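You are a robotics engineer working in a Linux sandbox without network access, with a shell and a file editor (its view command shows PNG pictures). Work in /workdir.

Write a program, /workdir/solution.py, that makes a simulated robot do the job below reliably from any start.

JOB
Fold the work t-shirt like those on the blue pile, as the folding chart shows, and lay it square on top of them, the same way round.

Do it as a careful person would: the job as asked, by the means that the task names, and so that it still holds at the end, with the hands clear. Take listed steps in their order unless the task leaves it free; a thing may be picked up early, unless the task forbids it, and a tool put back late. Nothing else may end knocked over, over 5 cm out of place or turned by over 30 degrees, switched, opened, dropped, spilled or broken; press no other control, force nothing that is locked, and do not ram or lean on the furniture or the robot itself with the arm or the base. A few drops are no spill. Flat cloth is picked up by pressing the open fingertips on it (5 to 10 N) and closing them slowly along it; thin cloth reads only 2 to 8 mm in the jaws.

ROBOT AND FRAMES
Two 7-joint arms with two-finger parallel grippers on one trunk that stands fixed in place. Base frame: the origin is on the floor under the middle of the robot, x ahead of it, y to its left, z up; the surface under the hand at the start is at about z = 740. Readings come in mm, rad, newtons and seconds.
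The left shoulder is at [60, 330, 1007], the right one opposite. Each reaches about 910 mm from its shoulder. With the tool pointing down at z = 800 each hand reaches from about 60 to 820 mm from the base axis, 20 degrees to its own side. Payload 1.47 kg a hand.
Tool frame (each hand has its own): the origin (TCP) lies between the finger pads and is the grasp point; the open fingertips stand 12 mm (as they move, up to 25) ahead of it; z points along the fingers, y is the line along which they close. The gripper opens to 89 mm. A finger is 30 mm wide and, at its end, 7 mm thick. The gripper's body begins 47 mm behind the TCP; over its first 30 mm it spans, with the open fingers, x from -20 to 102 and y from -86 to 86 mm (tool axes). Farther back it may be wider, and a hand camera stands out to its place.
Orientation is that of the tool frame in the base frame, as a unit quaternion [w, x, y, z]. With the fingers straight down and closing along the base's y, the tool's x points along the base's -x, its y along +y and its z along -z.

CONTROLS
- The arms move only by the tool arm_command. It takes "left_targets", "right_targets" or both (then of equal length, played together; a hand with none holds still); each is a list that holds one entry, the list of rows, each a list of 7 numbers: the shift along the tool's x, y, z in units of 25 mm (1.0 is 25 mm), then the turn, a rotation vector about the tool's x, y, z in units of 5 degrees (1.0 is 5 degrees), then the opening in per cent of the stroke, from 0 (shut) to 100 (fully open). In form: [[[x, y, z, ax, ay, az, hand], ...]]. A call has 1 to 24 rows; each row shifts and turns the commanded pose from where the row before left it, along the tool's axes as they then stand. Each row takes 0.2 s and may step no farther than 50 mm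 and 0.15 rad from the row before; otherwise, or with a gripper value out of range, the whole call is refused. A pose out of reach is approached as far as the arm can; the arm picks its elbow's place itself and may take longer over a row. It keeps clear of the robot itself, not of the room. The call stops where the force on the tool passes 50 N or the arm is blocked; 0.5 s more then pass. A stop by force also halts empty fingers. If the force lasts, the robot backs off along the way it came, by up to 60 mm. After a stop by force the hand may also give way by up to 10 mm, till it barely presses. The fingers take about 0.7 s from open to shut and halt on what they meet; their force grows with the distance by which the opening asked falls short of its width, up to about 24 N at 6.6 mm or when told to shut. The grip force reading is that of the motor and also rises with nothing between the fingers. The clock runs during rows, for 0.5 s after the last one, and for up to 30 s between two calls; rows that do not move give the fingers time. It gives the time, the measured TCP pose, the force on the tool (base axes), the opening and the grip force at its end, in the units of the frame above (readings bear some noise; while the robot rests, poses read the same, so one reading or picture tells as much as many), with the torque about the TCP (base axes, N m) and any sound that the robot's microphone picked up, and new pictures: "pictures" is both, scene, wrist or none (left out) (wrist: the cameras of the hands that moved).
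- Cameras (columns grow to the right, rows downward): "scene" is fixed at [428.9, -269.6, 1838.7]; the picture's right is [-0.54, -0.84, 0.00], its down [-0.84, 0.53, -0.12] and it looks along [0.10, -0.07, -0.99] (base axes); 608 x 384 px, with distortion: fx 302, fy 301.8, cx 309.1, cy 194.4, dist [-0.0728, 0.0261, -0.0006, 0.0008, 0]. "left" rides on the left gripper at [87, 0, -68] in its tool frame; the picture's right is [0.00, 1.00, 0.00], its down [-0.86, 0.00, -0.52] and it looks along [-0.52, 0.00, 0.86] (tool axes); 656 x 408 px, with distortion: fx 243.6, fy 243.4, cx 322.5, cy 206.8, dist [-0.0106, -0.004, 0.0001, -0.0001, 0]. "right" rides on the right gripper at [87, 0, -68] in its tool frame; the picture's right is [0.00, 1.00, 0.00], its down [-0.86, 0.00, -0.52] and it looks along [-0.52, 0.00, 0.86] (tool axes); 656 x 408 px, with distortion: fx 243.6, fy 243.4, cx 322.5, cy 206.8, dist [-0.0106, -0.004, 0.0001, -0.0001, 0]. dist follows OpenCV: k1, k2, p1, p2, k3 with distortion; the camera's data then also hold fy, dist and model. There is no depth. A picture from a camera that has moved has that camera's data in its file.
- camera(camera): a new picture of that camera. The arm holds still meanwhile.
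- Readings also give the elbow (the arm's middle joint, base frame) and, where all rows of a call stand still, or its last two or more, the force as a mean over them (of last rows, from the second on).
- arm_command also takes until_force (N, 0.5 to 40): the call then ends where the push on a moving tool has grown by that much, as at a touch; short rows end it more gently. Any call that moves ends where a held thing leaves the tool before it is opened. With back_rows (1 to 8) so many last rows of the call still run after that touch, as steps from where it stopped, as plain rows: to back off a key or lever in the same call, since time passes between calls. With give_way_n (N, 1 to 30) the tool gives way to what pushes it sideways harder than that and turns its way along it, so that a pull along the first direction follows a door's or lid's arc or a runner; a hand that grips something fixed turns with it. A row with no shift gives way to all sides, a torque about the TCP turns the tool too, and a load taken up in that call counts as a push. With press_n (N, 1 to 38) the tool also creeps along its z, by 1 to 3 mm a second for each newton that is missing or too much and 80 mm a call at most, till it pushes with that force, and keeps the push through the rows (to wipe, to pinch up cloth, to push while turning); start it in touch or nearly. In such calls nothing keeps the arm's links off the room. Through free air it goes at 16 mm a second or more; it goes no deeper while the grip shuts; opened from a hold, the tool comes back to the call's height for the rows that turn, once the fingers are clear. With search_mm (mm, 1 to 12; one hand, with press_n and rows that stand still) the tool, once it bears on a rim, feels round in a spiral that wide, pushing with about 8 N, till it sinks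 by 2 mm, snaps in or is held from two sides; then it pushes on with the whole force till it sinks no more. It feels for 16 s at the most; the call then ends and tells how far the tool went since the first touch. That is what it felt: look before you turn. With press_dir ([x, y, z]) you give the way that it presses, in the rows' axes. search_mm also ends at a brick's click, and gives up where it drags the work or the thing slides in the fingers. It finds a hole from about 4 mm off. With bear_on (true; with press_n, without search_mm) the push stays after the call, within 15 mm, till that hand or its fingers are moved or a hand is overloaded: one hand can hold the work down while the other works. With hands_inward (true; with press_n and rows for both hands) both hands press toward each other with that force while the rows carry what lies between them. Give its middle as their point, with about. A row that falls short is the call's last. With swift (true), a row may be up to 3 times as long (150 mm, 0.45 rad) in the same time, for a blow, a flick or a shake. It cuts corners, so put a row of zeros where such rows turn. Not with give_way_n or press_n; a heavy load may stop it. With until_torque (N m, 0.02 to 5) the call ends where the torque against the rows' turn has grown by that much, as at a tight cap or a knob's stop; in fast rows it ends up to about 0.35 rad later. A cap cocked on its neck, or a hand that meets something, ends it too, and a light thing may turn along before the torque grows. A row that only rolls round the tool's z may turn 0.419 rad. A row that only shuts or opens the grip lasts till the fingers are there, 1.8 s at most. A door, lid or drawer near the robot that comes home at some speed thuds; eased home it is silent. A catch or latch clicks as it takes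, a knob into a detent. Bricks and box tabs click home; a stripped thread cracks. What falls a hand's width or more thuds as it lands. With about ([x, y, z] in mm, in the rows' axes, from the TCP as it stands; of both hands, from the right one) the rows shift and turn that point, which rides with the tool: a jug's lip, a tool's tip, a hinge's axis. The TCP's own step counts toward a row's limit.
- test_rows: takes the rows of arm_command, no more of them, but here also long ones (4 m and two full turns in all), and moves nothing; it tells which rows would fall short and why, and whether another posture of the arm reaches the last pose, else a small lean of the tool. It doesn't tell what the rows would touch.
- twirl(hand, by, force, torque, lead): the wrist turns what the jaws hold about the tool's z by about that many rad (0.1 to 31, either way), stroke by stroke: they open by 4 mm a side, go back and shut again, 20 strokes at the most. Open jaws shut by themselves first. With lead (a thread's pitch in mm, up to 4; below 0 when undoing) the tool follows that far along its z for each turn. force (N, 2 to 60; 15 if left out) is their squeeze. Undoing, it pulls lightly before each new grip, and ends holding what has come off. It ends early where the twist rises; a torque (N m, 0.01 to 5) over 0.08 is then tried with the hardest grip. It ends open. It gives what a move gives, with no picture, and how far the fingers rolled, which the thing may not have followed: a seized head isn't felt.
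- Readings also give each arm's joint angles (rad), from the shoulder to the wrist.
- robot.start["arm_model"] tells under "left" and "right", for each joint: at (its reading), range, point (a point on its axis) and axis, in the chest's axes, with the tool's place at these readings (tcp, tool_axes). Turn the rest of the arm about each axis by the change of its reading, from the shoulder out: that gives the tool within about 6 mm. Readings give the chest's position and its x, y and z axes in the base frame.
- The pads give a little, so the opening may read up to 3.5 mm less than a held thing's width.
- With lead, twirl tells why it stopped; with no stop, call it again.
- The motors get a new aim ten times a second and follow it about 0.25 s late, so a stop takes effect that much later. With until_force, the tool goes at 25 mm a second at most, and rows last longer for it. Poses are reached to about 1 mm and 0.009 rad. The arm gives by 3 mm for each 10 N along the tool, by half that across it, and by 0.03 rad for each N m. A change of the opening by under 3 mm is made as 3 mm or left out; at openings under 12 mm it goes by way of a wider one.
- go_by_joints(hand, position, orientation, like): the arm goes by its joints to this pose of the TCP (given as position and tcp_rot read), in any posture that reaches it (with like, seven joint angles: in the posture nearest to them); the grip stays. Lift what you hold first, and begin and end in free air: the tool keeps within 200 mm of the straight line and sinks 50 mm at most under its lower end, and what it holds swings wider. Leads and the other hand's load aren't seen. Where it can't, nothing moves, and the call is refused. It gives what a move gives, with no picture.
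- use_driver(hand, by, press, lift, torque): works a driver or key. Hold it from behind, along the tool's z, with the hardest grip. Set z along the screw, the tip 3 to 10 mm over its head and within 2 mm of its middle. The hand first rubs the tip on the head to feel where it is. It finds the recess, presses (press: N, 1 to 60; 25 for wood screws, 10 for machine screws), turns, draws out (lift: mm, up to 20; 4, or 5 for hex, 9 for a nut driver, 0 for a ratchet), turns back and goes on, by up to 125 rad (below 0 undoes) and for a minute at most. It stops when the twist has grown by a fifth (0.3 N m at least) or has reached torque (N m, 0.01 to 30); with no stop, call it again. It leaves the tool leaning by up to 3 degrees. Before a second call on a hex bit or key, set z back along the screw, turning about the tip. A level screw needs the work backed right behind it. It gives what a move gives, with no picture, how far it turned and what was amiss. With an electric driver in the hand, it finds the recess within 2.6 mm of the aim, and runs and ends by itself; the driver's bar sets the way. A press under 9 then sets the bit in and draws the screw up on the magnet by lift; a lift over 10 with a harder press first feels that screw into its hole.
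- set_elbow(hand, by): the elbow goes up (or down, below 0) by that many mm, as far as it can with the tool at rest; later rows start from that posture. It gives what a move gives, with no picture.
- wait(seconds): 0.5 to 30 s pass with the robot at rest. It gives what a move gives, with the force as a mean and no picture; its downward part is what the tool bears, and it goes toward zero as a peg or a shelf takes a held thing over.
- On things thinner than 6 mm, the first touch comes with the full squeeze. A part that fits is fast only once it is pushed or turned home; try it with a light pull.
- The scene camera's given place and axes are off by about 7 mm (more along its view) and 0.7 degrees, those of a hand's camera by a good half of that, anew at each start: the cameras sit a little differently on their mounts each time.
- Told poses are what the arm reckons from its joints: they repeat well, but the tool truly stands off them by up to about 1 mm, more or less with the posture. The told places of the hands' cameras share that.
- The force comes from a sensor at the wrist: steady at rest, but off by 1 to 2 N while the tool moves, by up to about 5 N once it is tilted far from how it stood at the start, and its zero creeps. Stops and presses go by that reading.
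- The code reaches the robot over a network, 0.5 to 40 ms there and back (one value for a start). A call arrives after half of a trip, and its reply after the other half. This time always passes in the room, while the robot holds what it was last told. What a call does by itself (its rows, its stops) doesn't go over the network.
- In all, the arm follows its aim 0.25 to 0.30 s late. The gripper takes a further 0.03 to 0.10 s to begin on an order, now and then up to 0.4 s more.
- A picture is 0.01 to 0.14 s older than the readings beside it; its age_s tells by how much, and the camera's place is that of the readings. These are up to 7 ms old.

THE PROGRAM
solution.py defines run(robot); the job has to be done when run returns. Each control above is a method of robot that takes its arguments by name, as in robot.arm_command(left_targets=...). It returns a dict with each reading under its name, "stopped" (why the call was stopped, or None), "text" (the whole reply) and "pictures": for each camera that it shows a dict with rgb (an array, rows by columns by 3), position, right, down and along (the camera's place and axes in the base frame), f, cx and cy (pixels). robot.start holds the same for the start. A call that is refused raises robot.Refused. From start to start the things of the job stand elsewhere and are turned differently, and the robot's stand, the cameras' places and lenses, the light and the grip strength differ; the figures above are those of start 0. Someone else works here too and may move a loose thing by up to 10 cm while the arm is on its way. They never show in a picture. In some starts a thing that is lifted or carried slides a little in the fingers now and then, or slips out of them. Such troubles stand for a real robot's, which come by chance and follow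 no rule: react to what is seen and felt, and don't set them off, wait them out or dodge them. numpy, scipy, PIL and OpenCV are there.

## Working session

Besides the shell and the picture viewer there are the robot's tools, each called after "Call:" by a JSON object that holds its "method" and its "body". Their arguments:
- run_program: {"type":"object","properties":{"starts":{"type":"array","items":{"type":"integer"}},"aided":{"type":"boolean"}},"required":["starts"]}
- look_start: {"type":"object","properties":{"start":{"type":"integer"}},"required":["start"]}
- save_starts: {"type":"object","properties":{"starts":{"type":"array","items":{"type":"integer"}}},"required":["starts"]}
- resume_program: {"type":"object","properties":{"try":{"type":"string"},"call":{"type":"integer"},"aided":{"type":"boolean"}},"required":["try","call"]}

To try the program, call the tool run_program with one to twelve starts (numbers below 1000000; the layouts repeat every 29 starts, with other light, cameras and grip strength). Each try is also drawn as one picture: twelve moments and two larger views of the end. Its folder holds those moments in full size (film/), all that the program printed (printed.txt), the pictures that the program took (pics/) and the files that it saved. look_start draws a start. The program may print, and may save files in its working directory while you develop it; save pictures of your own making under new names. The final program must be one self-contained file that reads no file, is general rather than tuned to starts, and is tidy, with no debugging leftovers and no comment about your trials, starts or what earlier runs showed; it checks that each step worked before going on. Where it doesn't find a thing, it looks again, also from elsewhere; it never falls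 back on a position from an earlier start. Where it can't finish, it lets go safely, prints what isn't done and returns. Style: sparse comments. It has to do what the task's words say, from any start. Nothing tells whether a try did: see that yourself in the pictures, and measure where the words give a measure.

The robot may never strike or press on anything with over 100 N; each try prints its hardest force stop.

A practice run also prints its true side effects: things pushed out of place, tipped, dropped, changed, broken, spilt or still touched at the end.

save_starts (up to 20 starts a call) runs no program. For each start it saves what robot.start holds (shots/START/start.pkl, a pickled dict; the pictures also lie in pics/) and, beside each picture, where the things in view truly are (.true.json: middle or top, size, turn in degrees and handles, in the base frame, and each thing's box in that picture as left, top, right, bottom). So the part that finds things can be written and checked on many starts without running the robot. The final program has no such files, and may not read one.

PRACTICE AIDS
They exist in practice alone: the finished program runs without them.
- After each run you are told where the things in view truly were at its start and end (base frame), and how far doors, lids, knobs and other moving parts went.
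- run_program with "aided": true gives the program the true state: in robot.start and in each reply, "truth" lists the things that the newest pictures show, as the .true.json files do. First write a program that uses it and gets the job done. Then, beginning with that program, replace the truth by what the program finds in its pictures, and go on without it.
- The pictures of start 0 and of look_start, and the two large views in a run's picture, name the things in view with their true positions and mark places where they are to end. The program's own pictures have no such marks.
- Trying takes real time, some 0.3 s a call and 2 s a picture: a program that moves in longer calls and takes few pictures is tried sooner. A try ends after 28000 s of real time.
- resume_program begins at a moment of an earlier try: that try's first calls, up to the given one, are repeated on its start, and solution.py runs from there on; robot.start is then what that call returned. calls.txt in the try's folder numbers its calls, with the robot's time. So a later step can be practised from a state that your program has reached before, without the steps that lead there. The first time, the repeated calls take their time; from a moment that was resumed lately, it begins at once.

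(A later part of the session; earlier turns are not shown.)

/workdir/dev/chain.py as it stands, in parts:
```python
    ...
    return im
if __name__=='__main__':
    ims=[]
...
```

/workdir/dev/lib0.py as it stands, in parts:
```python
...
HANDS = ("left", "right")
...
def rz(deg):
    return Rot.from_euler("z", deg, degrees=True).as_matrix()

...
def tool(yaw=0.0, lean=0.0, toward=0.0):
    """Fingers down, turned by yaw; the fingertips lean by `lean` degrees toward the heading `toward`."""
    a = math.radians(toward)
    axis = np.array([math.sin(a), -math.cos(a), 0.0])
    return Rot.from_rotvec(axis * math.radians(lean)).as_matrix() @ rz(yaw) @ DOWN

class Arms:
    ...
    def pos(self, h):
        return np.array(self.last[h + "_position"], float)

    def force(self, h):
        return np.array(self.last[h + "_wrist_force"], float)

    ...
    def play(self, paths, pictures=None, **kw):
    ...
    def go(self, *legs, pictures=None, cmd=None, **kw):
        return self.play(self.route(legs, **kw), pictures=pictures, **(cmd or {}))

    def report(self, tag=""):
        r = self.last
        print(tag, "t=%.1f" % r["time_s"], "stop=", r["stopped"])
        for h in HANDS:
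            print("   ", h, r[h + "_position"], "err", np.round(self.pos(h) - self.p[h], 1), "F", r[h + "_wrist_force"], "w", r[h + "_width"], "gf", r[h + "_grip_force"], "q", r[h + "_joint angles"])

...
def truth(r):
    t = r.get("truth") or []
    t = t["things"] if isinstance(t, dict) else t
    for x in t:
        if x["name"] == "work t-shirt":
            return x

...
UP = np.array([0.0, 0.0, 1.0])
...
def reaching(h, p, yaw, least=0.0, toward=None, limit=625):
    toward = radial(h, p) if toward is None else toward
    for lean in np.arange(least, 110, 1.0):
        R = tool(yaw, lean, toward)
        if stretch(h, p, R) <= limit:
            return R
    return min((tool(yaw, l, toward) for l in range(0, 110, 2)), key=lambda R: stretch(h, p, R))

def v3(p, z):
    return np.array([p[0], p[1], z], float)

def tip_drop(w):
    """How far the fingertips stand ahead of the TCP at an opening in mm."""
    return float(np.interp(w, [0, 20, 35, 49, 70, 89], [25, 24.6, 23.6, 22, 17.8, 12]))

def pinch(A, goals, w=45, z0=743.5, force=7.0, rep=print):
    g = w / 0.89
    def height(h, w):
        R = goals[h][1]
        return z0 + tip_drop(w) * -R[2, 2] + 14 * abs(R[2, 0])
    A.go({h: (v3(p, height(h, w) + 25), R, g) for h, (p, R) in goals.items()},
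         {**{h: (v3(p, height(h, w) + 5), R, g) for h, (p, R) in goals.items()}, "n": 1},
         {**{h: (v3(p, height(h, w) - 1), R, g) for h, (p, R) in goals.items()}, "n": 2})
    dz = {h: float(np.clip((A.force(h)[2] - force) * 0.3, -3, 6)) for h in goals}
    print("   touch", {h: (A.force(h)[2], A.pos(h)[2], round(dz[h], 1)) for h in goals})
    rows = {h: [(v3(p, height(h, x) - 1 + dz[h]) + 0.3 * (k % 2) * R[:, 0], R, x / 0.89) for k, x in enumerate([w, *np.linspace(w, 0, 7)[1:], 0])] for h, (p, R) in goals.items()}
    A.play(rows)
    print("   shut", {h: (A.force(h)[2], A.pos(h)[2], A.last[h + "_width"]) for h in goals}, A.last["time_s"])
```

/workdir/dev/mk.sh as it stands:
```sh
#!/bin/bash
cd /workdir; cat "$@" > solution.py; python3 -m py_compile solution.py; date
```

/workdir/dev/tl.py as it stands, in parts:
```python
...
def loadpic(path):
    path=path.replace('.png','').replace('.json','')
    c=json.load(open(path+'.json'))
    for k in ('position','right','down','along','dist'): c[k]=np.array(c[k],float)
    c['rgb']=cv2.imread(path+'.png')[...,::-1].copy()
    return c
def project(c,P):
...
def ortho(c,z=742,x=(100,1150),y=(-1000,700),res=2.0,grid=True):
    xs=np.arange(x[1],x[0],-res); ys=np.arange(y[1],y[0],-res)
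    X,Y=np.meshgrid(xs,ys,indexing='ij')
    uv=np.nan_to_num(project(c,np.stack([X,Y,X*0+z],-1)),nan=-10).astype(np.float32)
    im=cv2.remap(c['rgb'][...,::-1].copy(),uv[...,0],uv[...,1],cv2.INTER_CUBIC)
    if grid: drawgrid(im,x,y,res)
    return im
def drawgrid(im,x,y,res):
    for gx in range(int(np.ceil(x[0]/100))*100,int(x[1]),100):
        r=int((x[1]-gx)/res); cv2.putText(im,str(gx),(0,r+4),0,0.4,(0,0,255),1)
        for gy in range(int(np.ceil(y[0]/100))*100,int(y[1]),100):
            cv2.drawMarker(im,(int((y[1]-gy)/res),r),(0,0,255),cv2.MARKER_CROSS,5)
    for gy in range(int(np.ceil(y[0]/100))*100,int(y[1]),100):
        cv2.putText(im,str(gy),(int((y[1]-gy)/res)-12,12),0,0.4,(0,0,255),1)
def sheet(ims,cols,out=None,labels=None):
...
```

View /workdir/runs/005_start4/film.png

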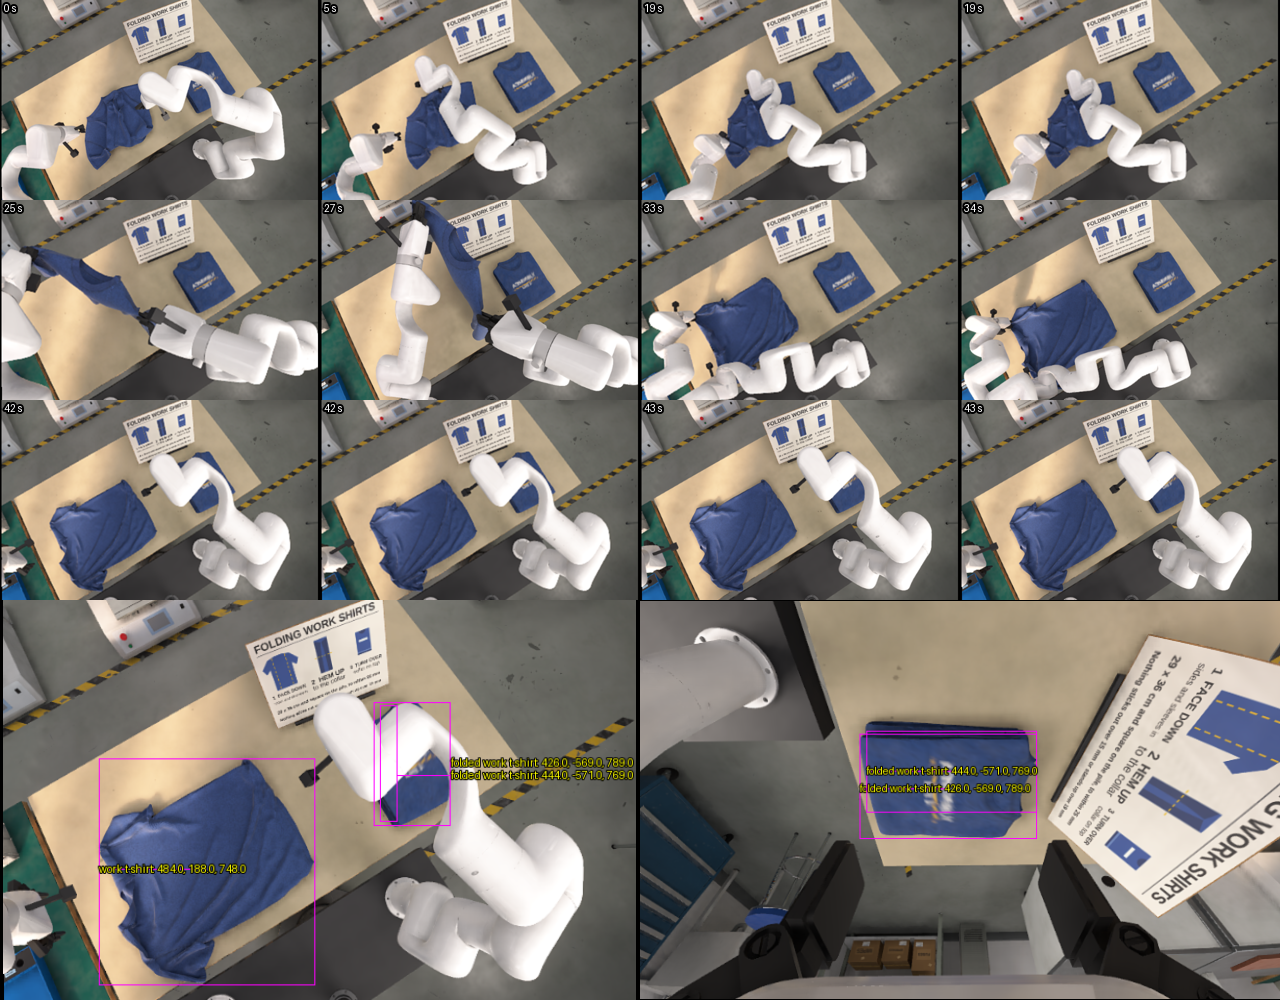

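```bash
cd /workdir; cat runs/005_start4/calls.txt;  cd dev; cat > ov.py <<'EOF'
import sys
from tl import *
def bright(im): return (255*(im/255.)**0.75).astype(np.uint8)
if __name__=='__main__':
    ims=[];labs=[]
    res=float(os.environ.get('RES',1.6)); z=float(os.environ.get('Z',745))
    X=eval(os.environ.get('X','(130,950)')); Y=eval(os.environ.get('Y','(-400,650)'))
    for f in sys.argv[1:]:
        raw=f.endswith(':r'); f=f.replace(':r','')
        run,name=f.split('/'); p=sorted(glob.glob(f'/workdir/runs/{run}*/pics/*{name}.png'))[-1]
        ims.append(bright(cv2.imread(p) if raw else ortho(loadpic(p),z,X,Y,res))); labs.append(run+'/'+os.path.basename(p))
    sheet(ims,int(os.environ.get('C',2)),'/workdir/v/a.png',labs)
EOF
ls ../runs/005_start4/pics/*.png; python3 ov.py 005_start4/scene 005_start4/left 005_start4/left:r 005_start10/scene
```

```text
1 5.4 s arm_command
2 8.7 s arm_command
3 10.3 s arm_command
4 18.6 s arm_command
5 24.7 s arm_command
6 26.7 s arm_command
7 32.9 s arm_command
8 34.2 s arm_command
9 37.0 s arm_command
10 42.4 s arm_command
11 43.3 s arm_command
../runs/005_start4/pics/000_left.png
../runs/005_start4/pics/000_right.png
../runs/005_start4/pics/000_scene.png
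../runs/005_start4/pics/009_left.png
../runs/005_start4/pics/009_right.png
../runs/005_start4/pics/009_scene.png
../runs/005_start4/pics/012_left.png
../runs/005_start4/pics/012_right.png
../runs/005_start4/pics/012_scene.png
../runs/005_start4/pics/016_left.png
../runs/005_start4/pics/016_right.png
../runs/005_start4/pics/016_scene.png
```

View /workdir/v/a.png

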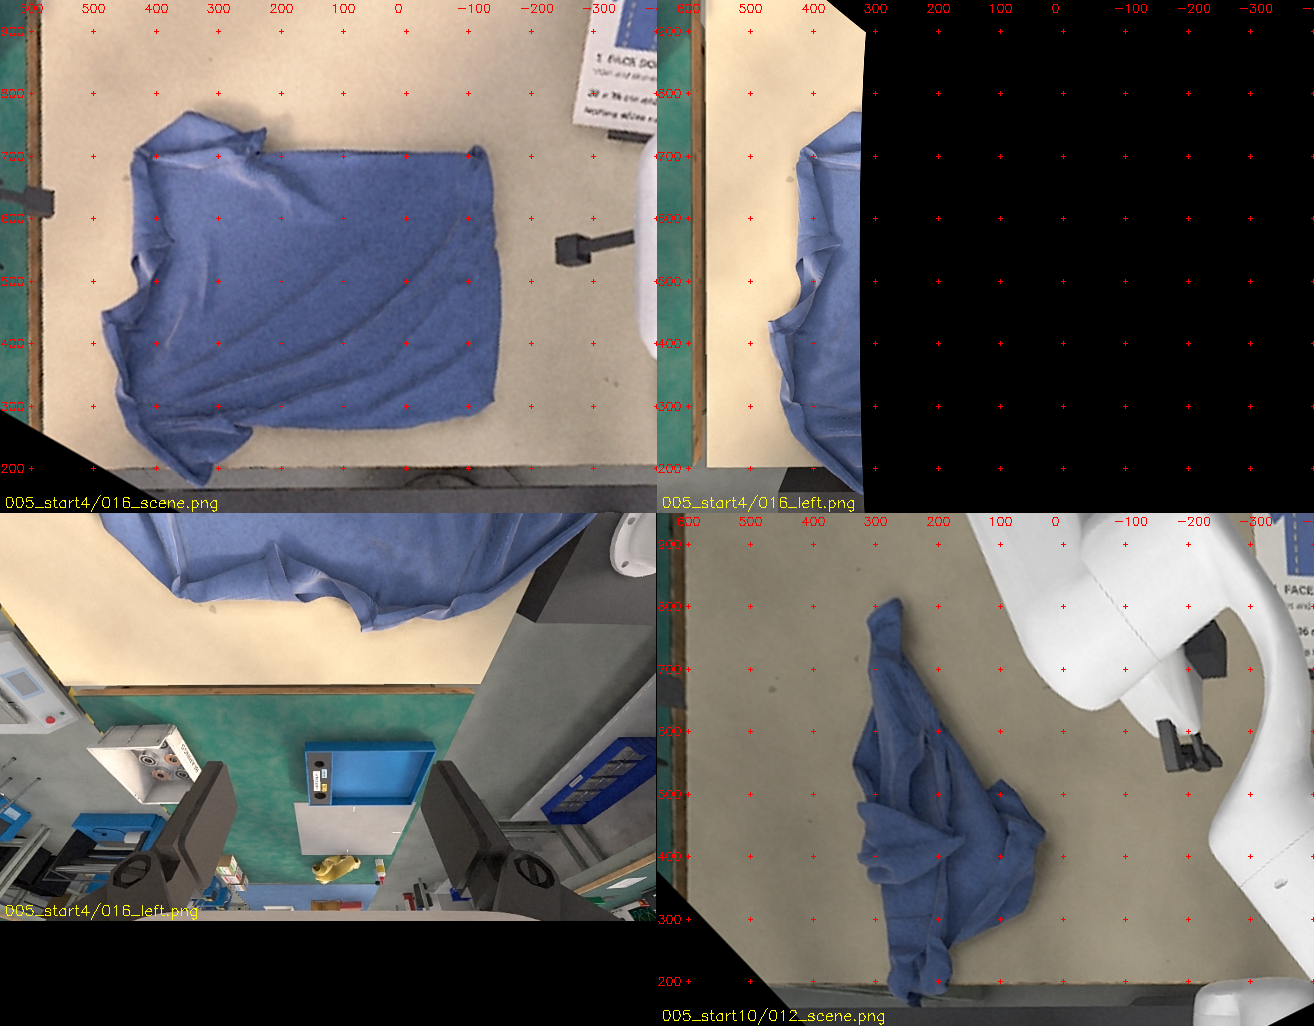

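```bash
cd /workdir; python3 - <<'EOF'
s=open('dev/lib0.py').read()
i=s.index('def pinch(')
s=s[:i]+'''def pinch(A, goals, w=45, z0=743.5, force=7.0, steps=2):
    g = w / 0.89
    def height(h, w):
        R = goals[h][1]
        return z0 + tip_drop(w) * -R[2, 2] + 14 * abs(R[2, 0])
    A.go({h: (v3(p, height(h, w) + 70), R, g) for h, (p, R) in goals.items()},
         {**{h: (v3(p, height(h, w) + 8), R, g) for h, (p, R) in goals.items()}, "n": 2},
         {**{h: (v3(p, height(h, w) - 1), R, g) for h, (p, R) in goals.items()}, "n": 2})
    dz = {h: float(np.clip((A.force(h)[2] - force) * 0.3, -3, 8)) for h in goals}
    print("   touch", {h: (float(A.force(h)[2]), float(A.pos(h)[2]), round(dz[h], 1)) for h in goals}, A.last["time_s"])
    rows = {h: [(v3(p, height(h, x) - 1 + dz[h]), R, x / 0.89) for x in np.linspace(w, 0, steps + 1)] for h, (p, R) in goals.items()}
    A.play(rows)
    print("   shut", {h: (float(A.force(h)[2]), float(A.pos(h)[2]), A.last[h + "_width"], A.last[h + "_grip_force"]) for h in goals}, A.last["time_s"])

T0 = time.time()
def rep(A, tag):
    A.report(tag); t = truth(A.last); print("    real", round(time.time() - T0), t and (t["own_corners"], t["neck"], t["top_z"], t["lies_open"]))

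def survey(A, tag, x=480, yl=400, yr=-20):
    A.go(dict(left=(v3(A.p["left"], max(900, A.p["left"][2])), None, 100), right=(v3(A.p["right"], max(900, A.p["right"][2])), None, 100)),
         dict(left=([x, yl, 1150], tool(270), 100), right=([x, yr - 87, 1150], tool(-90), 100)), pictures="both")
    rep(A, tag)

def arc(p0, p1, top, end, n):
    out = []
    for k in range(1, n + 1):
        a = math.pi * k / n
        f = (1 - math.cos(a)) / 2
        out.append(v3(p0[:2] + (np.array(p1[:2]) - p0[:2]) * f, p0[2] + (end - p0[2]) * f + top * math.sin(a)))
    return out
'''
open('dev/lib0.py','w').write(s)
EOF
cat > dev/e4.py <<'EOF'
def run(robot):
    A = Arms(robot)
    A.go(dict(left=([500, 420, 1100], tool(180), 100)))
    survey(A, "s0")
    R = tool(180)
    A.go(dict(left=([540, 320, 830], R, 80), right=([480, -200, 1100], None, None)))
    z = 747.5 + tip_drop(0)
    A.go(dict(left=([545, 320, 830], R, 0)), dict(left=([545, 320, z], R, 0)), dict(left=([560, 540, z], R, 0), step=35), dict(left=([560, 540, 830], R, 0)),
         dict(left=([420, 340, 830], R, 0)), dict(left=([420, 340, z], R, 0)), dict(left=([390, 540, z], R, 0), step=35), dict(left=([390, 540, 830], R, 0)))
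    survey(A, "s1")
EOF
dev/mk.sh dev/lib0.py dev/e4.py
```

```text
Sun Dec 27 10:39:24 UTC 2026
```

Call:
{"method": "resume_program", "body": {"try": "005_start4", "call": 11, "aided": true}}

```text
start 4: the program ran to its end; ended at 65 s after 6 calls; force stops 0; side effects: none; picture: runs/006_start4/film.png
truly, at the start (base frame, mm): work t-shirt middle [469.0, 15.0, 751.0], its own corners (two of the hem, then the upper outer ends) [[619.0, 46.0, 766.0], [362.0, 113.0, 790.0], [615.0, -263.0, 741.0], [319.0, 303.0, 741.0]], the middle of its top edge [636.0, 118.0, 742.0], 47% lying open
truly, at the end (base frame, mm): work t-shirt middle [484.0, 191.0, 747.0], its own corners (two of the hem, then the upper outer ends) [[714.0, -118.0, 742.0], [293.0, -103.0, 742.0], [174.0, 348.0, 750.0], [745.0, 325.0, 741.0]], the middle of its top edge [505.0, 482.0, 742.0], 85% lying open
s0 t=50.3 stop= None
    left [480.7, 400.2, 1150.1] err [0.7 0.2 0.1] F [0.1, -0.1, -0.4] w 88.7 gf 0.1 q [0.442, -0.168, -0.536, 1.669, -0.082, 1.613, 1.48]
    right [480.6, -107.8, 1150.9] err [ 0.6 -0.8  0.9] F [-0.1, -0.1, -0.1] w 88.7 gf 0.1 q [0.702, 0.038, -0.222, 1.466, 0.005, 1.639, -1.087]
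    real 226 ([[715.0, -118.0, 742.0], [293.0, -103.0, 742.0], [186.0, 338.0, 766.0], [745.0, 325.0, 741.0]], [494.0, 392.0, 772.0], 791.0, 0.8)
s1 t=64.9 stop= None
    left [481.3, 400.1, 1149.9] err [ 1.3  0.1 -0.1] F [0.0, 0.4, -0.1] w 88.7 gf 0.1 q [0.096, -0.143, -0.232, 1.669, -0.033, 1.611, 1.442]
    right [480.8, -106.4, 1150.2] err [0.8 0.6 0.2] F [-0.5, 0.0, -0.1] w 88.7 gf 0.1 q [0.677, 0.042, -0.195, 1.464, 0.005, 1.639, -1.084]
    real 275 ([[714.0, -118.0, 742.0], [293.0, -103.0, 742.0], [174.0, 348.0, 750.0], [745.0, 325.0, 741.0]], [505.0, 482.0, 742.0], 778.0, 0.85)
```

```bash
cd /workdir; cat runs/006_start4/calls.txt | tail -7; ls runs/006_start4/pics/*.png; cd dev; cat > mo.py <<'EOF'
import sys
from tl import *
from ov import bright
def finger_mask(shape):
    m=np.full(shape[:2],255,np.uint8)
    cv2.fillPoly(m,[np.array([(40,408),(70,335),(125,330),(185,238),(222,238),(238,290),(205,395),(205,408)]),np.array([(616,408),(586,335),(525,330),(462,238),(425,238),(410,290),(445,395),(445,408)]),np.array([(0,408),(0,385),(656,385),(656,408)])],0)
    return m
def mosaic(cs,z,X,Y,res):
    xs=np.arange(X[1],X[0],-res); ys=np.arange(Y[1],Y[0],-res)
    GX,GY=np.meshgrid(xs,ys,indexing='ij'); P=np.stack([GX,GY,GX*0+z],-1)
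    out=np.zeros(GX.shape+(3,),np.uint8); best=np.zeros(GX.shape)
    for c in cs:
        uv=np.nan_to_num(project(c,P),nan=-10).astype(np.float32)
        im=cv2.remap(c['rgb'][...,::-1].copy(),uv[...,0],uv[...,1],cv2.INTER_CUBIC)
        ok=cv2.remap(finger_mask(c['rgb'].shape),uv[...,0],uv[...,1],cv2.INTER_NEAREST)>0
        q=ok/np.linalg.norm(P-c['position'],axis=-1)
        out[q>best]=im[q>best]; best=np.maximum(best,q)
    out=bright(out); drawgrid(out,X,Y,res); return out
if __name__=='__main__':
    ims=[];labs=[]
    res=float(os.environ.get('RES',1.3)); z=float(os.environ.get('Z',745))
    X=eval(os.environ.get('X','(130,900)')); Y=eval(os.environ.get('Y','(-380,600)'))
    for f in sys.argv[1:]:
        run,_,sel=f.partition('/')
        for d in sorted(glob.glob(f'/workdir/runs/{run}' + ('' if '_' in run else '_*'))):
            ns=sorted({os.path.basename(p)[:3] for p in glob.glob(d+'/pics/*.png')})
            groups=[[loadpic(p) for p in glob.glob(f'{d}/pics/{n}_*.png') if 'scene' not in p] for n in ns]
            idx=eval('list(range(len(ns)))['+(sel or ':')+']')
            for i in np.atleast_1d(idx):
                ims.append(mosaic(groups[i],z,X,Y,res)); labs.append(os.path.basename(d)+'/'+ns[i])
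    sheet(ims,int(os.environ.get('C',2)),'/workdir/v/a.png',labs)
EOF
python3 mo.py 006/-2:
```

```text
11 43.3 s arm_command
12 46.4 s arm_command
13 50.3 s arm_command
14 54.1 s arm_command
15 59.4 s arm_command
16 61.5 s arm_command
17 64.9 s arm_command
runs/006_start4/pics/017_left.png
runs/006_start4/pics/017_right.png
runs/006_start4/pics/017_scene.png
runs/006_start4/pics/019_left.png
runs/006_start4/pics/019_right.png
runs/006_start4/pics/019_scene.png
runs/006_start4/pics/024_left.png
runs/006_start4/pics/024_right.png
runs/006_start4/pics/024_scene.png
```

View /workdir/v/a.png

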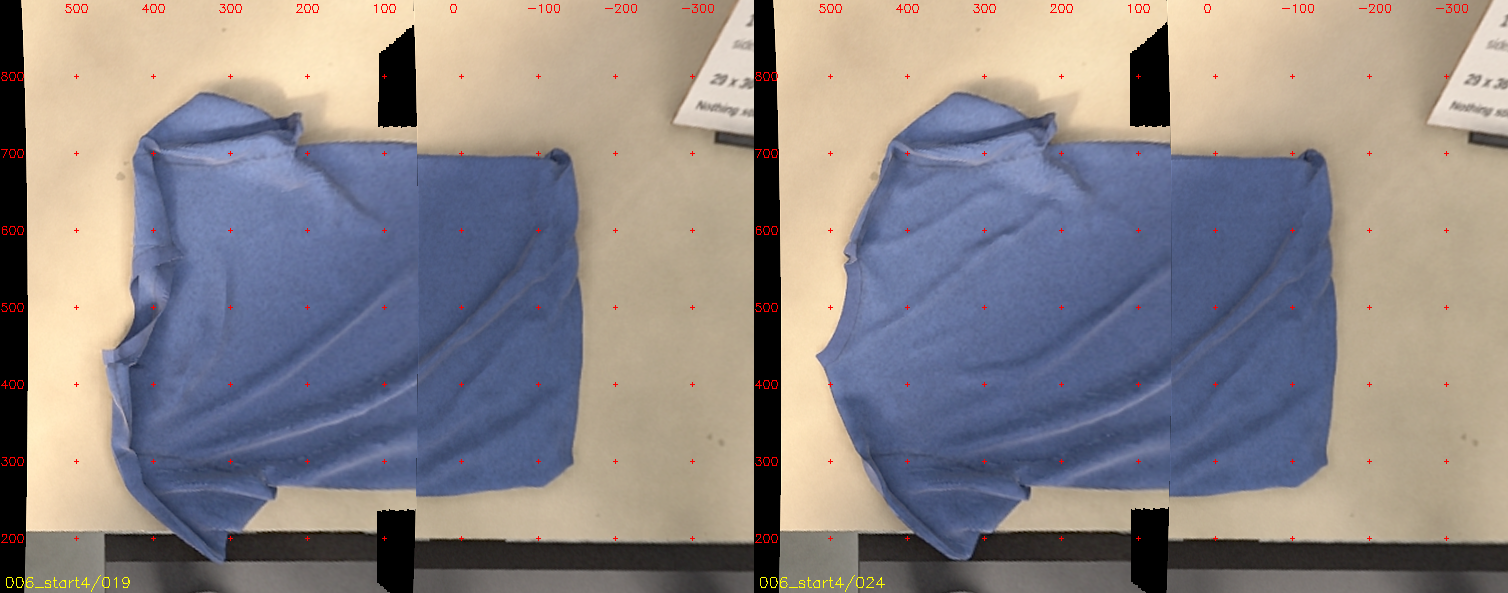

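```bash
cd /workdir; cat >> dev/lib0.py <<'EOF'

def carry(A, goals, n=12, end=778, open_w=35, follow=45):
    """goals: hand -> (xy, arc height, final orientation)"""
    paths = {}
    for h, (q, top, S) in goals.items():
        p0, R0 = A.p[h], A.R[h]
        w = Rot.from_matrix(R0.T @ S).as_rotvec()
        pts = arc(p0, q, top, end, n)
        rows = [(p, R0 @ Rot.from_rotvec(w * (k + 1) / n).as_matrix(), 0) for k, p in enumerate(pts)]
        d = v3(np.array(q) - p0[:2], 0); d /= np.linalg.norm(d)
        e, g = pts[-1], open_w / 0.89
        rows += [(e, S, 0), (e, S, g), (e + d * follow / 2, S, g), (e + d * follow, S, g), (e + d * (follow + 10) + 40 * UP, S, g), (e + d * (follow + 10) + 85 * UP, S, g)]
        paths[h] = rows
    A.play(paths)
EOF
cat > dev/e5.py <<'EOF'
def run(robot):
    A = Arms(robot)
    pl, pr = np.array([752, 335.]), np.array([690, -110.])
    pinch(A, dict(left=(pl, tool(270)), right=(pr, tool(-90))))
    A.go(dict(left=([745, 310, 830], None, 0), right=([685, -112, 795], None, 0)), pictures="wrist")
    carry(A, dict(left=([440, 305], 90, tool(270)), right=([570, -115], 25, tool(-90))))
    survey(A, "far")
    pl, pr = np.array([228, 335.]), np.array([278, -100.])
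    Rl = tool(270, 15, 180)
    pinch(A, dict(left=(pl, Rl), right=(pr, tool(-90))))
    A.go(dict(left=([245, 320, 830], None, 0), right=([280, -105, 795], None, 0)), pictures="wrist")
    carry(A, dict(left=([470, 320], 70, tool(270)), right=([412, -110], 25, tool(-90))), end=783)
    survey(A, "near")
EOF
dev/mk.sh dev/lib0.py dev/e5.py
```

```text
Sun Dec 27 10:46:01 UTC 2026
```

Call:
{"method": "resume_program", "body": {"try": "006_start4", "call": 17, "aided": true}}

```text
start 4: the program ran to its end; ended at 99 s after 10 calls; force stops 0; side effects: none; picture: runs/007_start4/film.png
truly, at the start (base frame, mm): work t-shirt middle [469.0, 15.0, 751.0], its own corners (two of the hem, then the upper outer ends) [[619.0, 46.0, 766.0], [362.0, 113.0, 790.0], [615.0, -263.0, 741.0], [319.0, 303.0, 741.0]], the middle of its top edge [636.0, 118.0, 742.0], 47% lying open
truly, at the end (base frame, mm): work t-shirt middle [470.0, 182.0, 750.0], its own corners (two of the hem, then the upper outer ends) [[550.0, -114.0, 772.0], [389.0, -135.0, 756.0], [447.0, 312.0, 777.0], [426.0, 302.0, 753.0]], the middle of its top edge [506.0, 481.0, 742.0], 51% lying open
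   touch {'left': (3.9, 767.4, -0.9), 'right': (4.2, 767.8, -0.8)} 68.2
   shut {'left': (3.9, 769.0, 6.5, 12.9), 'right': (4.1, 769.2, 4.1, 28.0)} 74.3
far t=82.3 stop= None
    left [480.8, 400.0, 1149.2] err [ 0.8  0.  -0.8] F [0.0, 0.1, -0.6] w 88.4 gf 0.1 q [0.173, -0.143, -0.305, 1.663, -0.037, 1.618, 1.436]
    right [479.4, -107.8, 1150.3] err [-0.6 -0.8  0.3] F [-0.1, -0.2, -0.1] w 88.7 gf 0.1 q [0.716, 0.035, -0.237, 1.473, 0.01, 1.639, -1.087]
    real 252 ([[550.0, -114.0, 772.0], [293.0, -103.0, 742.0], [174.0, 348.0, 749.0], [424.0, 300.0, 759.0]], [508.0, 481.0, 742.0], 779.0, 0.66)
   touch {'left': (5.8, 767.8, -0.4), 'right': (3.4, 767.3, -1.1)} 85.7
   shut {'left': (4.6, 768.1, 3.7, 8.0), 'right': (2.8, 769.0, 2.4, 27.6)} 91.9
near t=99.5 stop= None
    left [480.2, 399.3, 1150.4] err [ 0.2 -0.7  0.4] F [-0.3, 0.0, -0.6] w 88.4 gf 0.1 q [0.143, -0.147, -0.274, 1.667, -0.037, 1.613, 1.438]
    right [479.3, -107.9, 1151.3] err [-0.7 -0.9  1.3] F [-0.7, -0.3, 0.3] w 88.7 gf 0.1 q [0.661, 0.031, -0.18, 1.473, 0.007, 1.635, -1.089]
    real 389 ([[550.0, -114.0, 772.0], [389.0, -135.0, 756.0], [447.0, 312.0, 777.0], [426.0, 302.0, 753.0]], [506.0, 481.0, 742.0], 784.0, 0.51)
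```

```bash
cd /workdir/dev; python3 mo.py 007/1:
```

```text
(no output)
```

View /workdir/v/a.png

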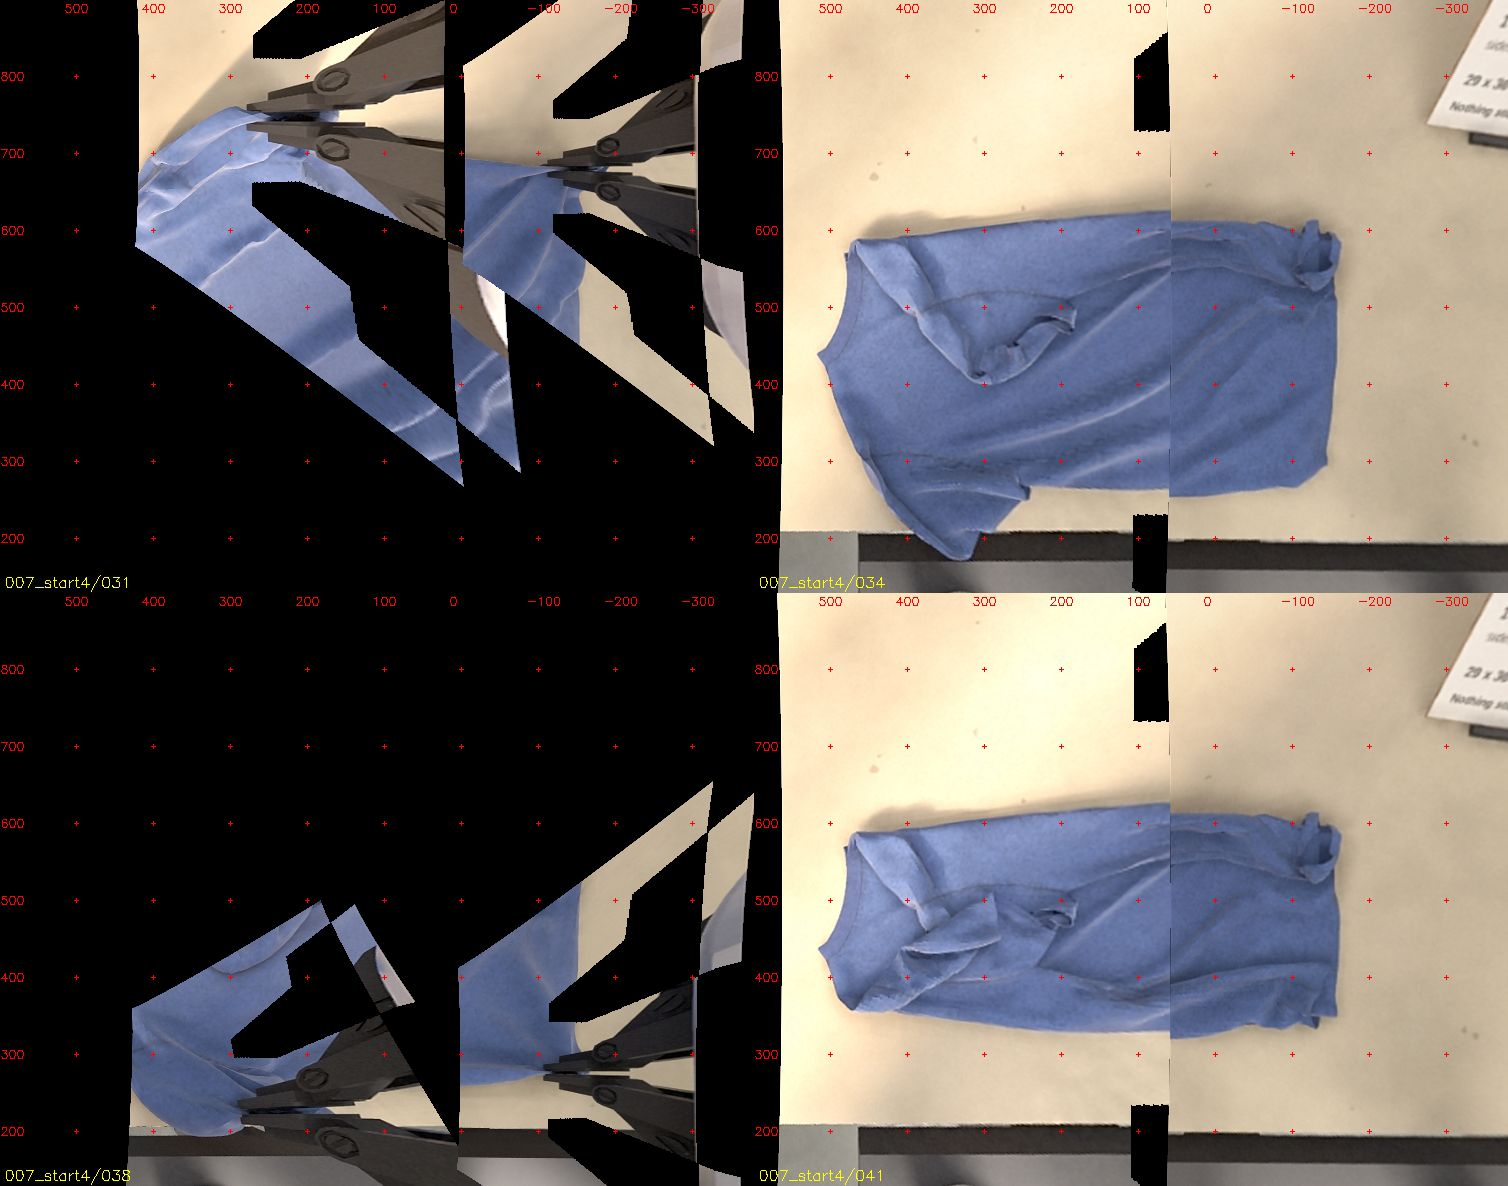

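```bash
cd /workdir; python3 - <<'EOF'
s=open('dev/lib0.py').read()
s=s.replace('''rows = {h: [(v3(p, height(h, x) - 1 + dz[h]), R, x / 0.89) for x in np.linspace(w, 0, steps + 1)] for h, (p, R) in goals.items()}''',
'''rows = {h: [(v3(p, height(h, x) - 1 + dz[h]), R @ rz(jig * (k % 2)), x / 0.89) for k, x in enumerate([*np.linspace(w, 0, steps + 1), 0, 0])] for h, (p, R) in goals.items()}''').replace("steps=2)","steps=4, jig=1.5)")
open('dev/lib0.py','w').write(s)
EOF
cat > dev/e6.py <<'EOF'
def run(robot):
    A = Arms(robot)
    pl, pr = np.array([572, -138.]), np.array([362, -135.])
    A.go(dict(left=([572, 150, 1000], tool(180), 60), right=([362, -200, 1000], tool(-180), 60)))
    pinch(A, dict(left=(pl, tool(180)), right=(pr, tool(-180))), w=55, z0=745)
    def both(y, z, d=0):
        l, r = np.array([572, y, z]), np.array([360, y, z])
        return dict(left=(l, reaching("left", l, 180), 0), right=(r, reaching("right", r, -180), 0))
    A.go(both(-150, 790), both(-270, 790), pictures="wrist")
    rep(A, "drag")
    pts = arc(np.array([0, -270, 790.]), [0, 285], 130, 788, 16)
    A.go(*[both(p[1], p[2]) for p in pts], step=50)
    rep(A, "over")
    A.go({h: (None, None, 40) for h in HANDS}, {h: (A.p[h] + [0, 45, 0], None, 40) for h in HANDS}, {h: (A.p[h] + [0, 50, 80], None, 40) for h in HANDS}, step=25)
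    A.go(dict(left=([572, 330, 1000], tool(180), 100), right=([380, 0, 1000], tool(-180), 100)))
    survey(A, "hem")
EOF
dev/mk.sh dev/lib0.py dev/e6.py
```

```text
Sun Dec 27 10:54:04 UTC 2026
```

Call:
{"method": "resume_program", "body": {"try": "007_start4", "call": 27, "aided": true}}

```text
start 4: the program ran to its end; ended at 125 s after 8 calls; force stops 0; side effects: none; picture: runs/008_start4/film.png
truly, at the start (base frame, mm): work t-shirt middle [469.0, 15.0, 751.0], its own corners (two of the hem, then the upper outer ends) [[619.0, 46.0, 766.0], [362.0, 113.0, 790.0], [615.0, -263.0, 741.0], [319.0, 303.0, 741.0]], the middle of its top edge [636.0, 118.0, 742.0], 47% lying open
truly, at the end (base frame, mm): work t-shirt middle [476.0, 174.0, 754.0], its own corners (two of the hem, then the upper outer ends) [[554.0, 332.0, 763.0], [380.0, 301.0, 756.0], [460.0, 196.0, 767.0], [434.0, 176.0, 753.0]], the middle of its top edge [507.0, 360.0, 742.0], 28% lying open
   touch {'left': (4.6, 768.9, -0.7), 'right': (3.5, 766.4, -1.1)} 106.2
   shut {'left': (3.3, 772.0, 4.1, 27.9), 'right': (3.4, 769.5, 3.7, 27.9)} 108.4
drag t=110.5 stop= None
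    left [569.5, -268.9, 790.1] err [-2.5  1.1  0.1] F [-0.6, 0.9, -0.5] w 4.1 gf 27.9 q [0.862, 1.107, 0.007, 0.981, -0.005, 0.66, 0.869]
    right [359.6, -269.2, 789.9] err [-0.4  0.8 -0.1] F [0.1, 0.4, 0.6] w 3.7 gf 27.8 q [0.391, -0.171, -0.208, 2.827, -0.072, 0.483, 0.251]
    real 307 ([[562.0, -260.0, 772.0], [402.0, -263.0, 787.0], [455.0, 186.0, 777.0], [434.0, 175.0, 754.0]], [506.0, 360.0, 742.0], 792.0, 0.51)
over t=115.3 stop= None
    left [569.9, 285.6, 788.1] err [-2.1  0.6  0.1] F [-0.1, 0.2, 1.5] w 4.1 gf 28.3 q [0.215, 0.408, -0.133, 2.066, 0.089, 0.677, 0.023]
    right [360.5, 285.7, 788.6] err [0.5 0.7 0.6] F [-0.3, -0.4, 1.1] w 3.7 gf 28.1 q [1.019, 0.972, 0.166, 1.1, -0.154, 1.08, 1.189]
    real 359 ([[558.0, 306.0, 770.0], [374.0, 294.0, 759.0], [460.0, 197.0, 768.0], [434.0, 176.0, 753.0]], [507.0, 360.0, 742.0], 791.0, 0.28)
  ! right hand out of reach, approached as far as the arm can: row 4 (row 4: the arm is stretched; short by 11.0 mm and 0.0 rad)
hem t=124.5 stop= None
    left [479.2, 396.7, 1089.9] err [ -0.8  -3.3 -60.1] F [-0.5, 0.2, -0.5] w 88.4 gf 0.1 q [0.113, -0.183, -0.241, 1.878, -0.047, 1.445, 1.454]
    right [480.9, -107.2, 1148.8] err [ 0.9 -0.2 -1.2] F [-0.5, -0.1, 0.8] w 88.7 gf 0.2 q [0.677, 0.035, -0.199, 1.477, 0.012, 1.628, -1.091]
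    real 399 ([[554.0, 332.0, 763.0], [380.0, 301.0, 756.0], [460.0, 196.0, 767.0], [434.0, 176.0, 753.0]], [507.0, 360.0, 742.0], 786.0, 0.28)
```

```bash
cd /workdir/dev; python3 mo.py 008/-1; tail -12 ../runs/008*/calls.txt
```

```text
24 91.9 s arm_command
25 92.9 s arm_command
26 97.4 s arm_command
27 99.5 s arm_command
28 103.2 s arm_command
29 106.2 s arm_command
30 108.4 s arm_command
31 110.5 s arm_command
32 115.3 s arm_command
33 117.9 s arm_command
34 121.4 s arm_command
35 124.5 s arm_command
```

View /workdir/v/a.png

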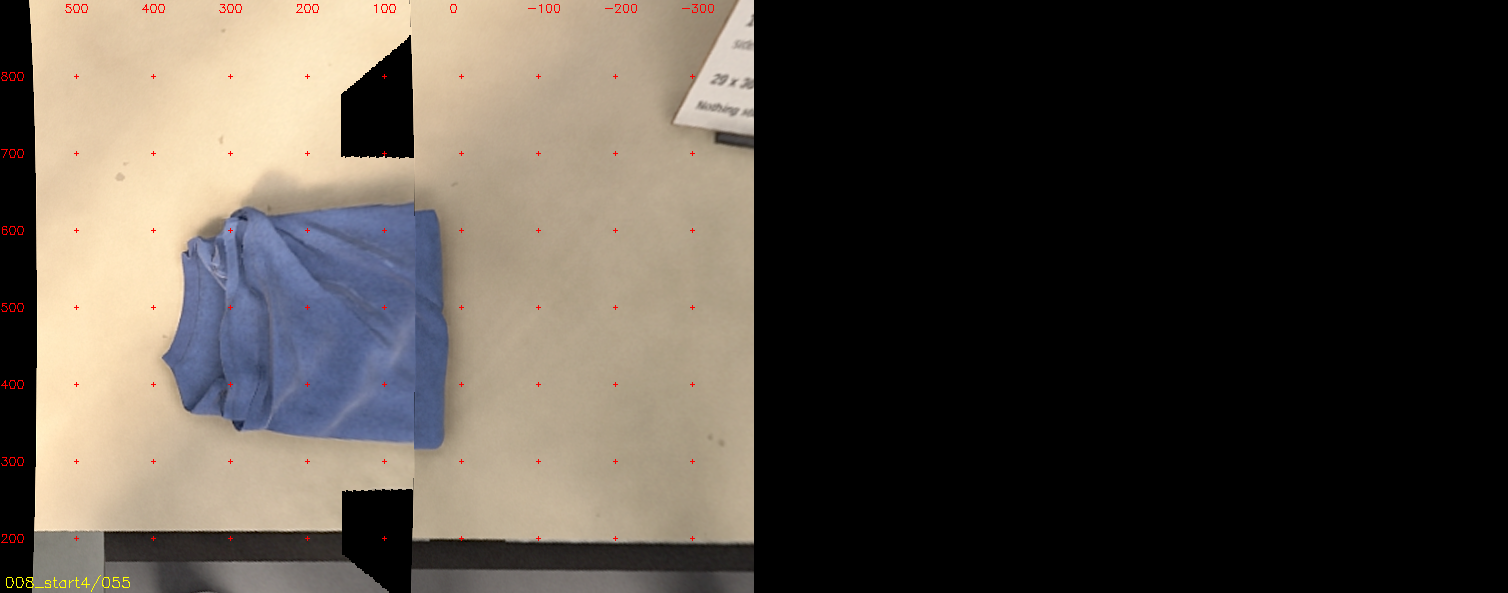

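```bash
cd /workdir; cat > dev/e7.py <<'EOF'
def run(robot):
    A = Arms(robot)
    spine = truth(robot.start) is not None or "truth" in robot.start
    print("spine", spine, time.time())
    R = tool(-180)
    A.go(dict(left=([480, 420, 1100], tool(270, 45, -90), 100), right=([478, 40, 950], R, 60)))
    if spine:
        pinch(A, dict(right=([478, 42], R)), w=60, z0=745)
        A.go(dict(right=([478, 70, 850], R, 0)), dict(right=([478, 120, 1000], R, 0)), dict(right=([478, 120, 1170], reaching("right", [478, 120, 1170], -180), 0)),
             dict(right=([478, -100, 1230], reaching("right", [478, -100, 1230], -180), 0)))
        A.go(dict(left=([480, 320, 1100], None, 100)), pictures="both")
        rep(A, "hang")
        p = [640, -569, 1220]
        A.go(dict(right=(p, reaching("right", p, -90), 0), left=([480, 0, 1100], None, 100)), step=35)
        A.go(dict(left=([480, -150, 1100], None, 100)), pictures="both")
        A.go(dict(right=([640, -569, 1185], reaching("right", p, -90), 0)), dict(right=([440, -569, 1010], tool(-90, 15, 0), 0)), dict(right=([252, -569, 835], tool(-90, 25, 0), 0)), step=35)
        A.go(dict(left=([480, -160, 1100], None, 100)), pictures="both")
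        A.go(dict(right=(None, None, 50), n=3), dict(right=([215, -569, 840], None, 50), n=2), dict(right=([215, -569, 950], None, 50)))
    else:
        pinch(A, dict(right=([478, 42], R)), w=50, z0=745)
        A.go(dict(right=([478, 20, 780], R, 0)), dict(right=([478, -100, 780], R, 0)), dict(right=(None, None, 50)), dict(right=([478, -130, 780], R, 50)), dict(right=([478, -130, 900], R, 90)),
             dict(right=([490, 185, 900], R, 90)))
        pinch(A, dict(right=([490, 180], R)), w=85, z0=745, steps=6)
        A.go(dict(right=([490, 150, 850], R, 0)), dict(right=([490, 50, 1000], R, 0)), dict(right=([478, -100, 1170], reaching("right", [478, -100, 1170], -180), 0)),
             dict(right=([478, -100, 1230], reaching("right", [478, -100, 1230], -180), 0)))
        A.go(dict(left=([480, 320, 1100], None, 100)), pictures="both")
        rep(A, "hang")
        p = [260, -569, 1200]
        A.go(dict(right=(p, reaching("right", p, -90), 0), left=([480, 0, 1100], None, 100)), step=35)
        A.go(dict(left=([480, -150, 1100], None, 100)), pictures="both")
        A.go(dict(right=([215, -569, 1150], tool(-90), 0)), dict(right=([400, -569, 990], tool(-90), 0)), dict(right=([565, -569, 840], tool(-90, 15, 180), 0)), step=35)
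        A.go(dict(left=([480, -160, 1100], None, 100)), pictures="both")
        A.go(dict(right=(None, None, 50), n=3), dict(right=([625, -569, 840], tool(-90), 50), n=2), dict(right=([625, -569, 950], None, 50)))
    A.go(dict(right=([426, -480, 1130], tool(-90), 100), left=([450, -100, 950], tool(270, 45, -90), 100)), pictures="both")
    rep(A, "end")
EOF
dev/mk.sh dev/lib0.py dev/e7.py
```

```text
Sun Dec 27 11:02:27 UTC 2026
```

Call:
{"method": "resume_program", "body": {"try": "008_start4", "call": 35, "aided": true}}

```text
start 4: the program ran to its end; ended at 152 s after 11 calls; force stops 0; side effects: none; picture: runs/009_start4/film.png
truly, at the start (base frame, mm): work t-shirt middle [469.0, 15.0, 751.0], its own corners (two of the hem, then the upper outer ends) [[619.0, 46.0, 766.0], [362.0, 113.0, 790.0], [615.0, -263.0, 741.0], [319.0, 303.0, 741.0]], the middle of its top edge [636.0, 118.0, 742.0], 47% lying open
truly, at the end (base frame, mm): work t-shirt middle [440.0, -578.0, 824.0], its own corners (two of the hem, then the upper outer ends) [[545.0, -486.0, 817.0], [539.0, -617.0, 800.0], [589.0, -580.0, 809.0], [530.0, -606.0, 809.0]], the middle of its top edge [570.0, -569.0, 806.0], 21% lying open; folded work t-shirt middle [426.0, -569.0, 789.0], turned -92.0 degrees; folded work t-shirt middle [444.0, -571.0, 769.0], turned -91.0 degrees; folded work t-shirt middle [438.0, -568.0, 749.0], turned -94.0 degrees
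spine True 1798369541.3632736
   touch {'right': (5.0, 766.4, -0.6)} 129.6
   shut {'right': (3.7, 770.7, 5.4, 19.5)} 131.5
hang t=136.4 stop= None
    left [480.6, 320.3, 1100.3] err [0.6 0.3 0.3] F [0.0, 0.7, -0.9] w 88.4 gf 0.1 q [0.04, -0.087, -0.401, 1.89, 0.691, 1.644, 1.154]
    right [477.4, -99.2, 1230.3] err [-0.6  0.8  0.3] F [-0.2, -0.1, -0.6] w 5.1 gf 20.4 q [0.674, 0.195, -0.211, 1.021, 0.035, 1.93, 0.475]
    real 265 ([[585.0, -87.0, 891.0], [411.0, -40.0, 883.0], [473.0, -77.0, 861.0], [442.0, -86.0, 946.0]], [483.0, -117.0, 881.0], 1236.0, 0.09)
end t=151.6 stop= None
    left [449.4, -100.4, 952.3] err [-0.6 -0.4  2.3] F [-0.1, 1.0, -0.2] w 88.4 gf 0.0 q [0.452, 0.152, 0.258, 2.105, 1.08, 0.621, 1.436]
    right [427.0, -480.5, 1132.1] err [ 1.  -0.5  2.1] F [-0.8, -0.2, 0.9] w 88.7 gf 0.1 q [-0.178, -0.26, -0.175, 1.834, -0.047, 1.56, -1.916]
    real 400 ([[545.0, -486.0, 817.0], [539.0, -617.0, 800.0], [589.0, -580.0, 809.0], [530.0, -606.0, 809.0]], [570.0, -569.0, 806.0], 870.0, 0.21)
```

Call:
{"method": "resume_program", "body": {"try": "008_start4", "call": 35, "aided": false}}

```text
start 4: the program ran to its end; ended at 160 s after 14 calls; force stops 0; side effects: none; picture: runs/010_start4/film.png
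truly, at the start (base frame, mm): work t-shirt middle [469.0, 15.0, 751.0], its own corners (two of the hem, then the upper outer ends) [[619.0, 46.0, 766.0], [362.0, 113.0, 790.0], [615.0, -263.0, 741.0], [319.0, 303.0, 741.0]], the middle of its top edge [636.0, 118.0, 742.0], 47% lying open
truly, at the end (base frame, mm): work t-shirt middle [348.0, -388.0, 783.0], its own corners (two of the hem, then the upper outer ends) [[391.0, -600.0, 812.0], [321.0, -573.0, 830.0], [324.0, -311.0, 776.0], [294.0, -325.0, 764.0]], the middle of its top edge [399.0, -162.0, 742.0], 31% lying open; folded work t-shirt middle [426.0, -569.0, 789.0], turned -92.0 degrees; folded work t-shirt middle [444.0, -571.0, 769.0], turned -91.0 degrees; folded work t-shirt middle [438.0, -568.0, 749.0], turned -94.0 degrees
spine False 1798369839.4320612
   touch {'right': (3.9, 767.6, -0.9)} 129.6
   shut {'right': (3.5, 769.9, 6.5, 13.1)} 131.5
   touch {'right': (5.7, 760.0, -0.4)} 137.6
   shut {'right': (4.9, 770.2, 2.0, 27.9)} 140.0
hang t=144.8 stop= None
    left [480.3, 319.7, 1100.4] err [ 0.3 -0.3  0.4] F [0.1, 0.8, -0.4] w 88.4 gf 0.0 q [0.04, -0.087, -0.4, 1.892, 0.689, 1.642, 1.154]
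    right [477.7, -99.9, 1230.5] err [-0.3  0.1  0.5] F [-0.2, -0.2, -0.3] w 2.0 gf 27.5 q [0.67, 0.202, -0.216, 1.011, 0.045, 1.937, 0.473]
    real 140 None
end t=159.8 stop= None
    left [450.4, -101.0, 952.6] err [ 0.4 -1.   2.6] F [0.0, 0.7, -0.3] w 88.4 gf 0.1 q [0.457, 0.155, 0.253, 2.098, 1.07, 0.625, 1.447]
    right [426.8, -481.1, 1131.6] err [ 0.8 -1.1  1.6] F [-0.5, -0.3, 0.7] w 88.7 gf 0.0 q [1.293, -0.88, -0.958, 1.768, -0.726, 1.887, -1.281]
    real 250 None
```

```bash
cd /workdir/dev; ls ../runs; cat > raw.py <<'EOF'
import sys
from tl import *
from ov import bright
ims=[];labs=[]
for f in sys.argv[1:]:
    run,cam,sel=(f.split('/')+['',''])[:3]
    for d in sorted(glob.glob(f'/workdir/runs/{run}' + ('' if '_' in run else '_*'))):
        ps=sorted(glob.glob(f'{d}/pics/*{cam}.png')); ps=eval('ps['+(sel or ':')+']')
        for p in ([ps] if isinstance(ps,str) else ps):
            s=float(os.environ.get('S',0.7)); ims.append(bright(cv2.resize(cv2.imread(p),None,fx=s,fy=s,interpolation=cv2.INTER_AREA if s<1 else cv2.INTER_CUBIC))); labs.append(os.path.basename(d)+'/'+os.path.basename(p))
sheet(ims,int(os.environ.get('C',4)),'/workdir/v/a.png',labs)
EOF
python3 raw.py 009/left/1: 009/scene/1: 010/left/1: 010/scene/1:
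```

```text
003_start0
004_start4
005_start10
005_start4
006_start4
007_start4
008_start4
009_start4
010_start4
```

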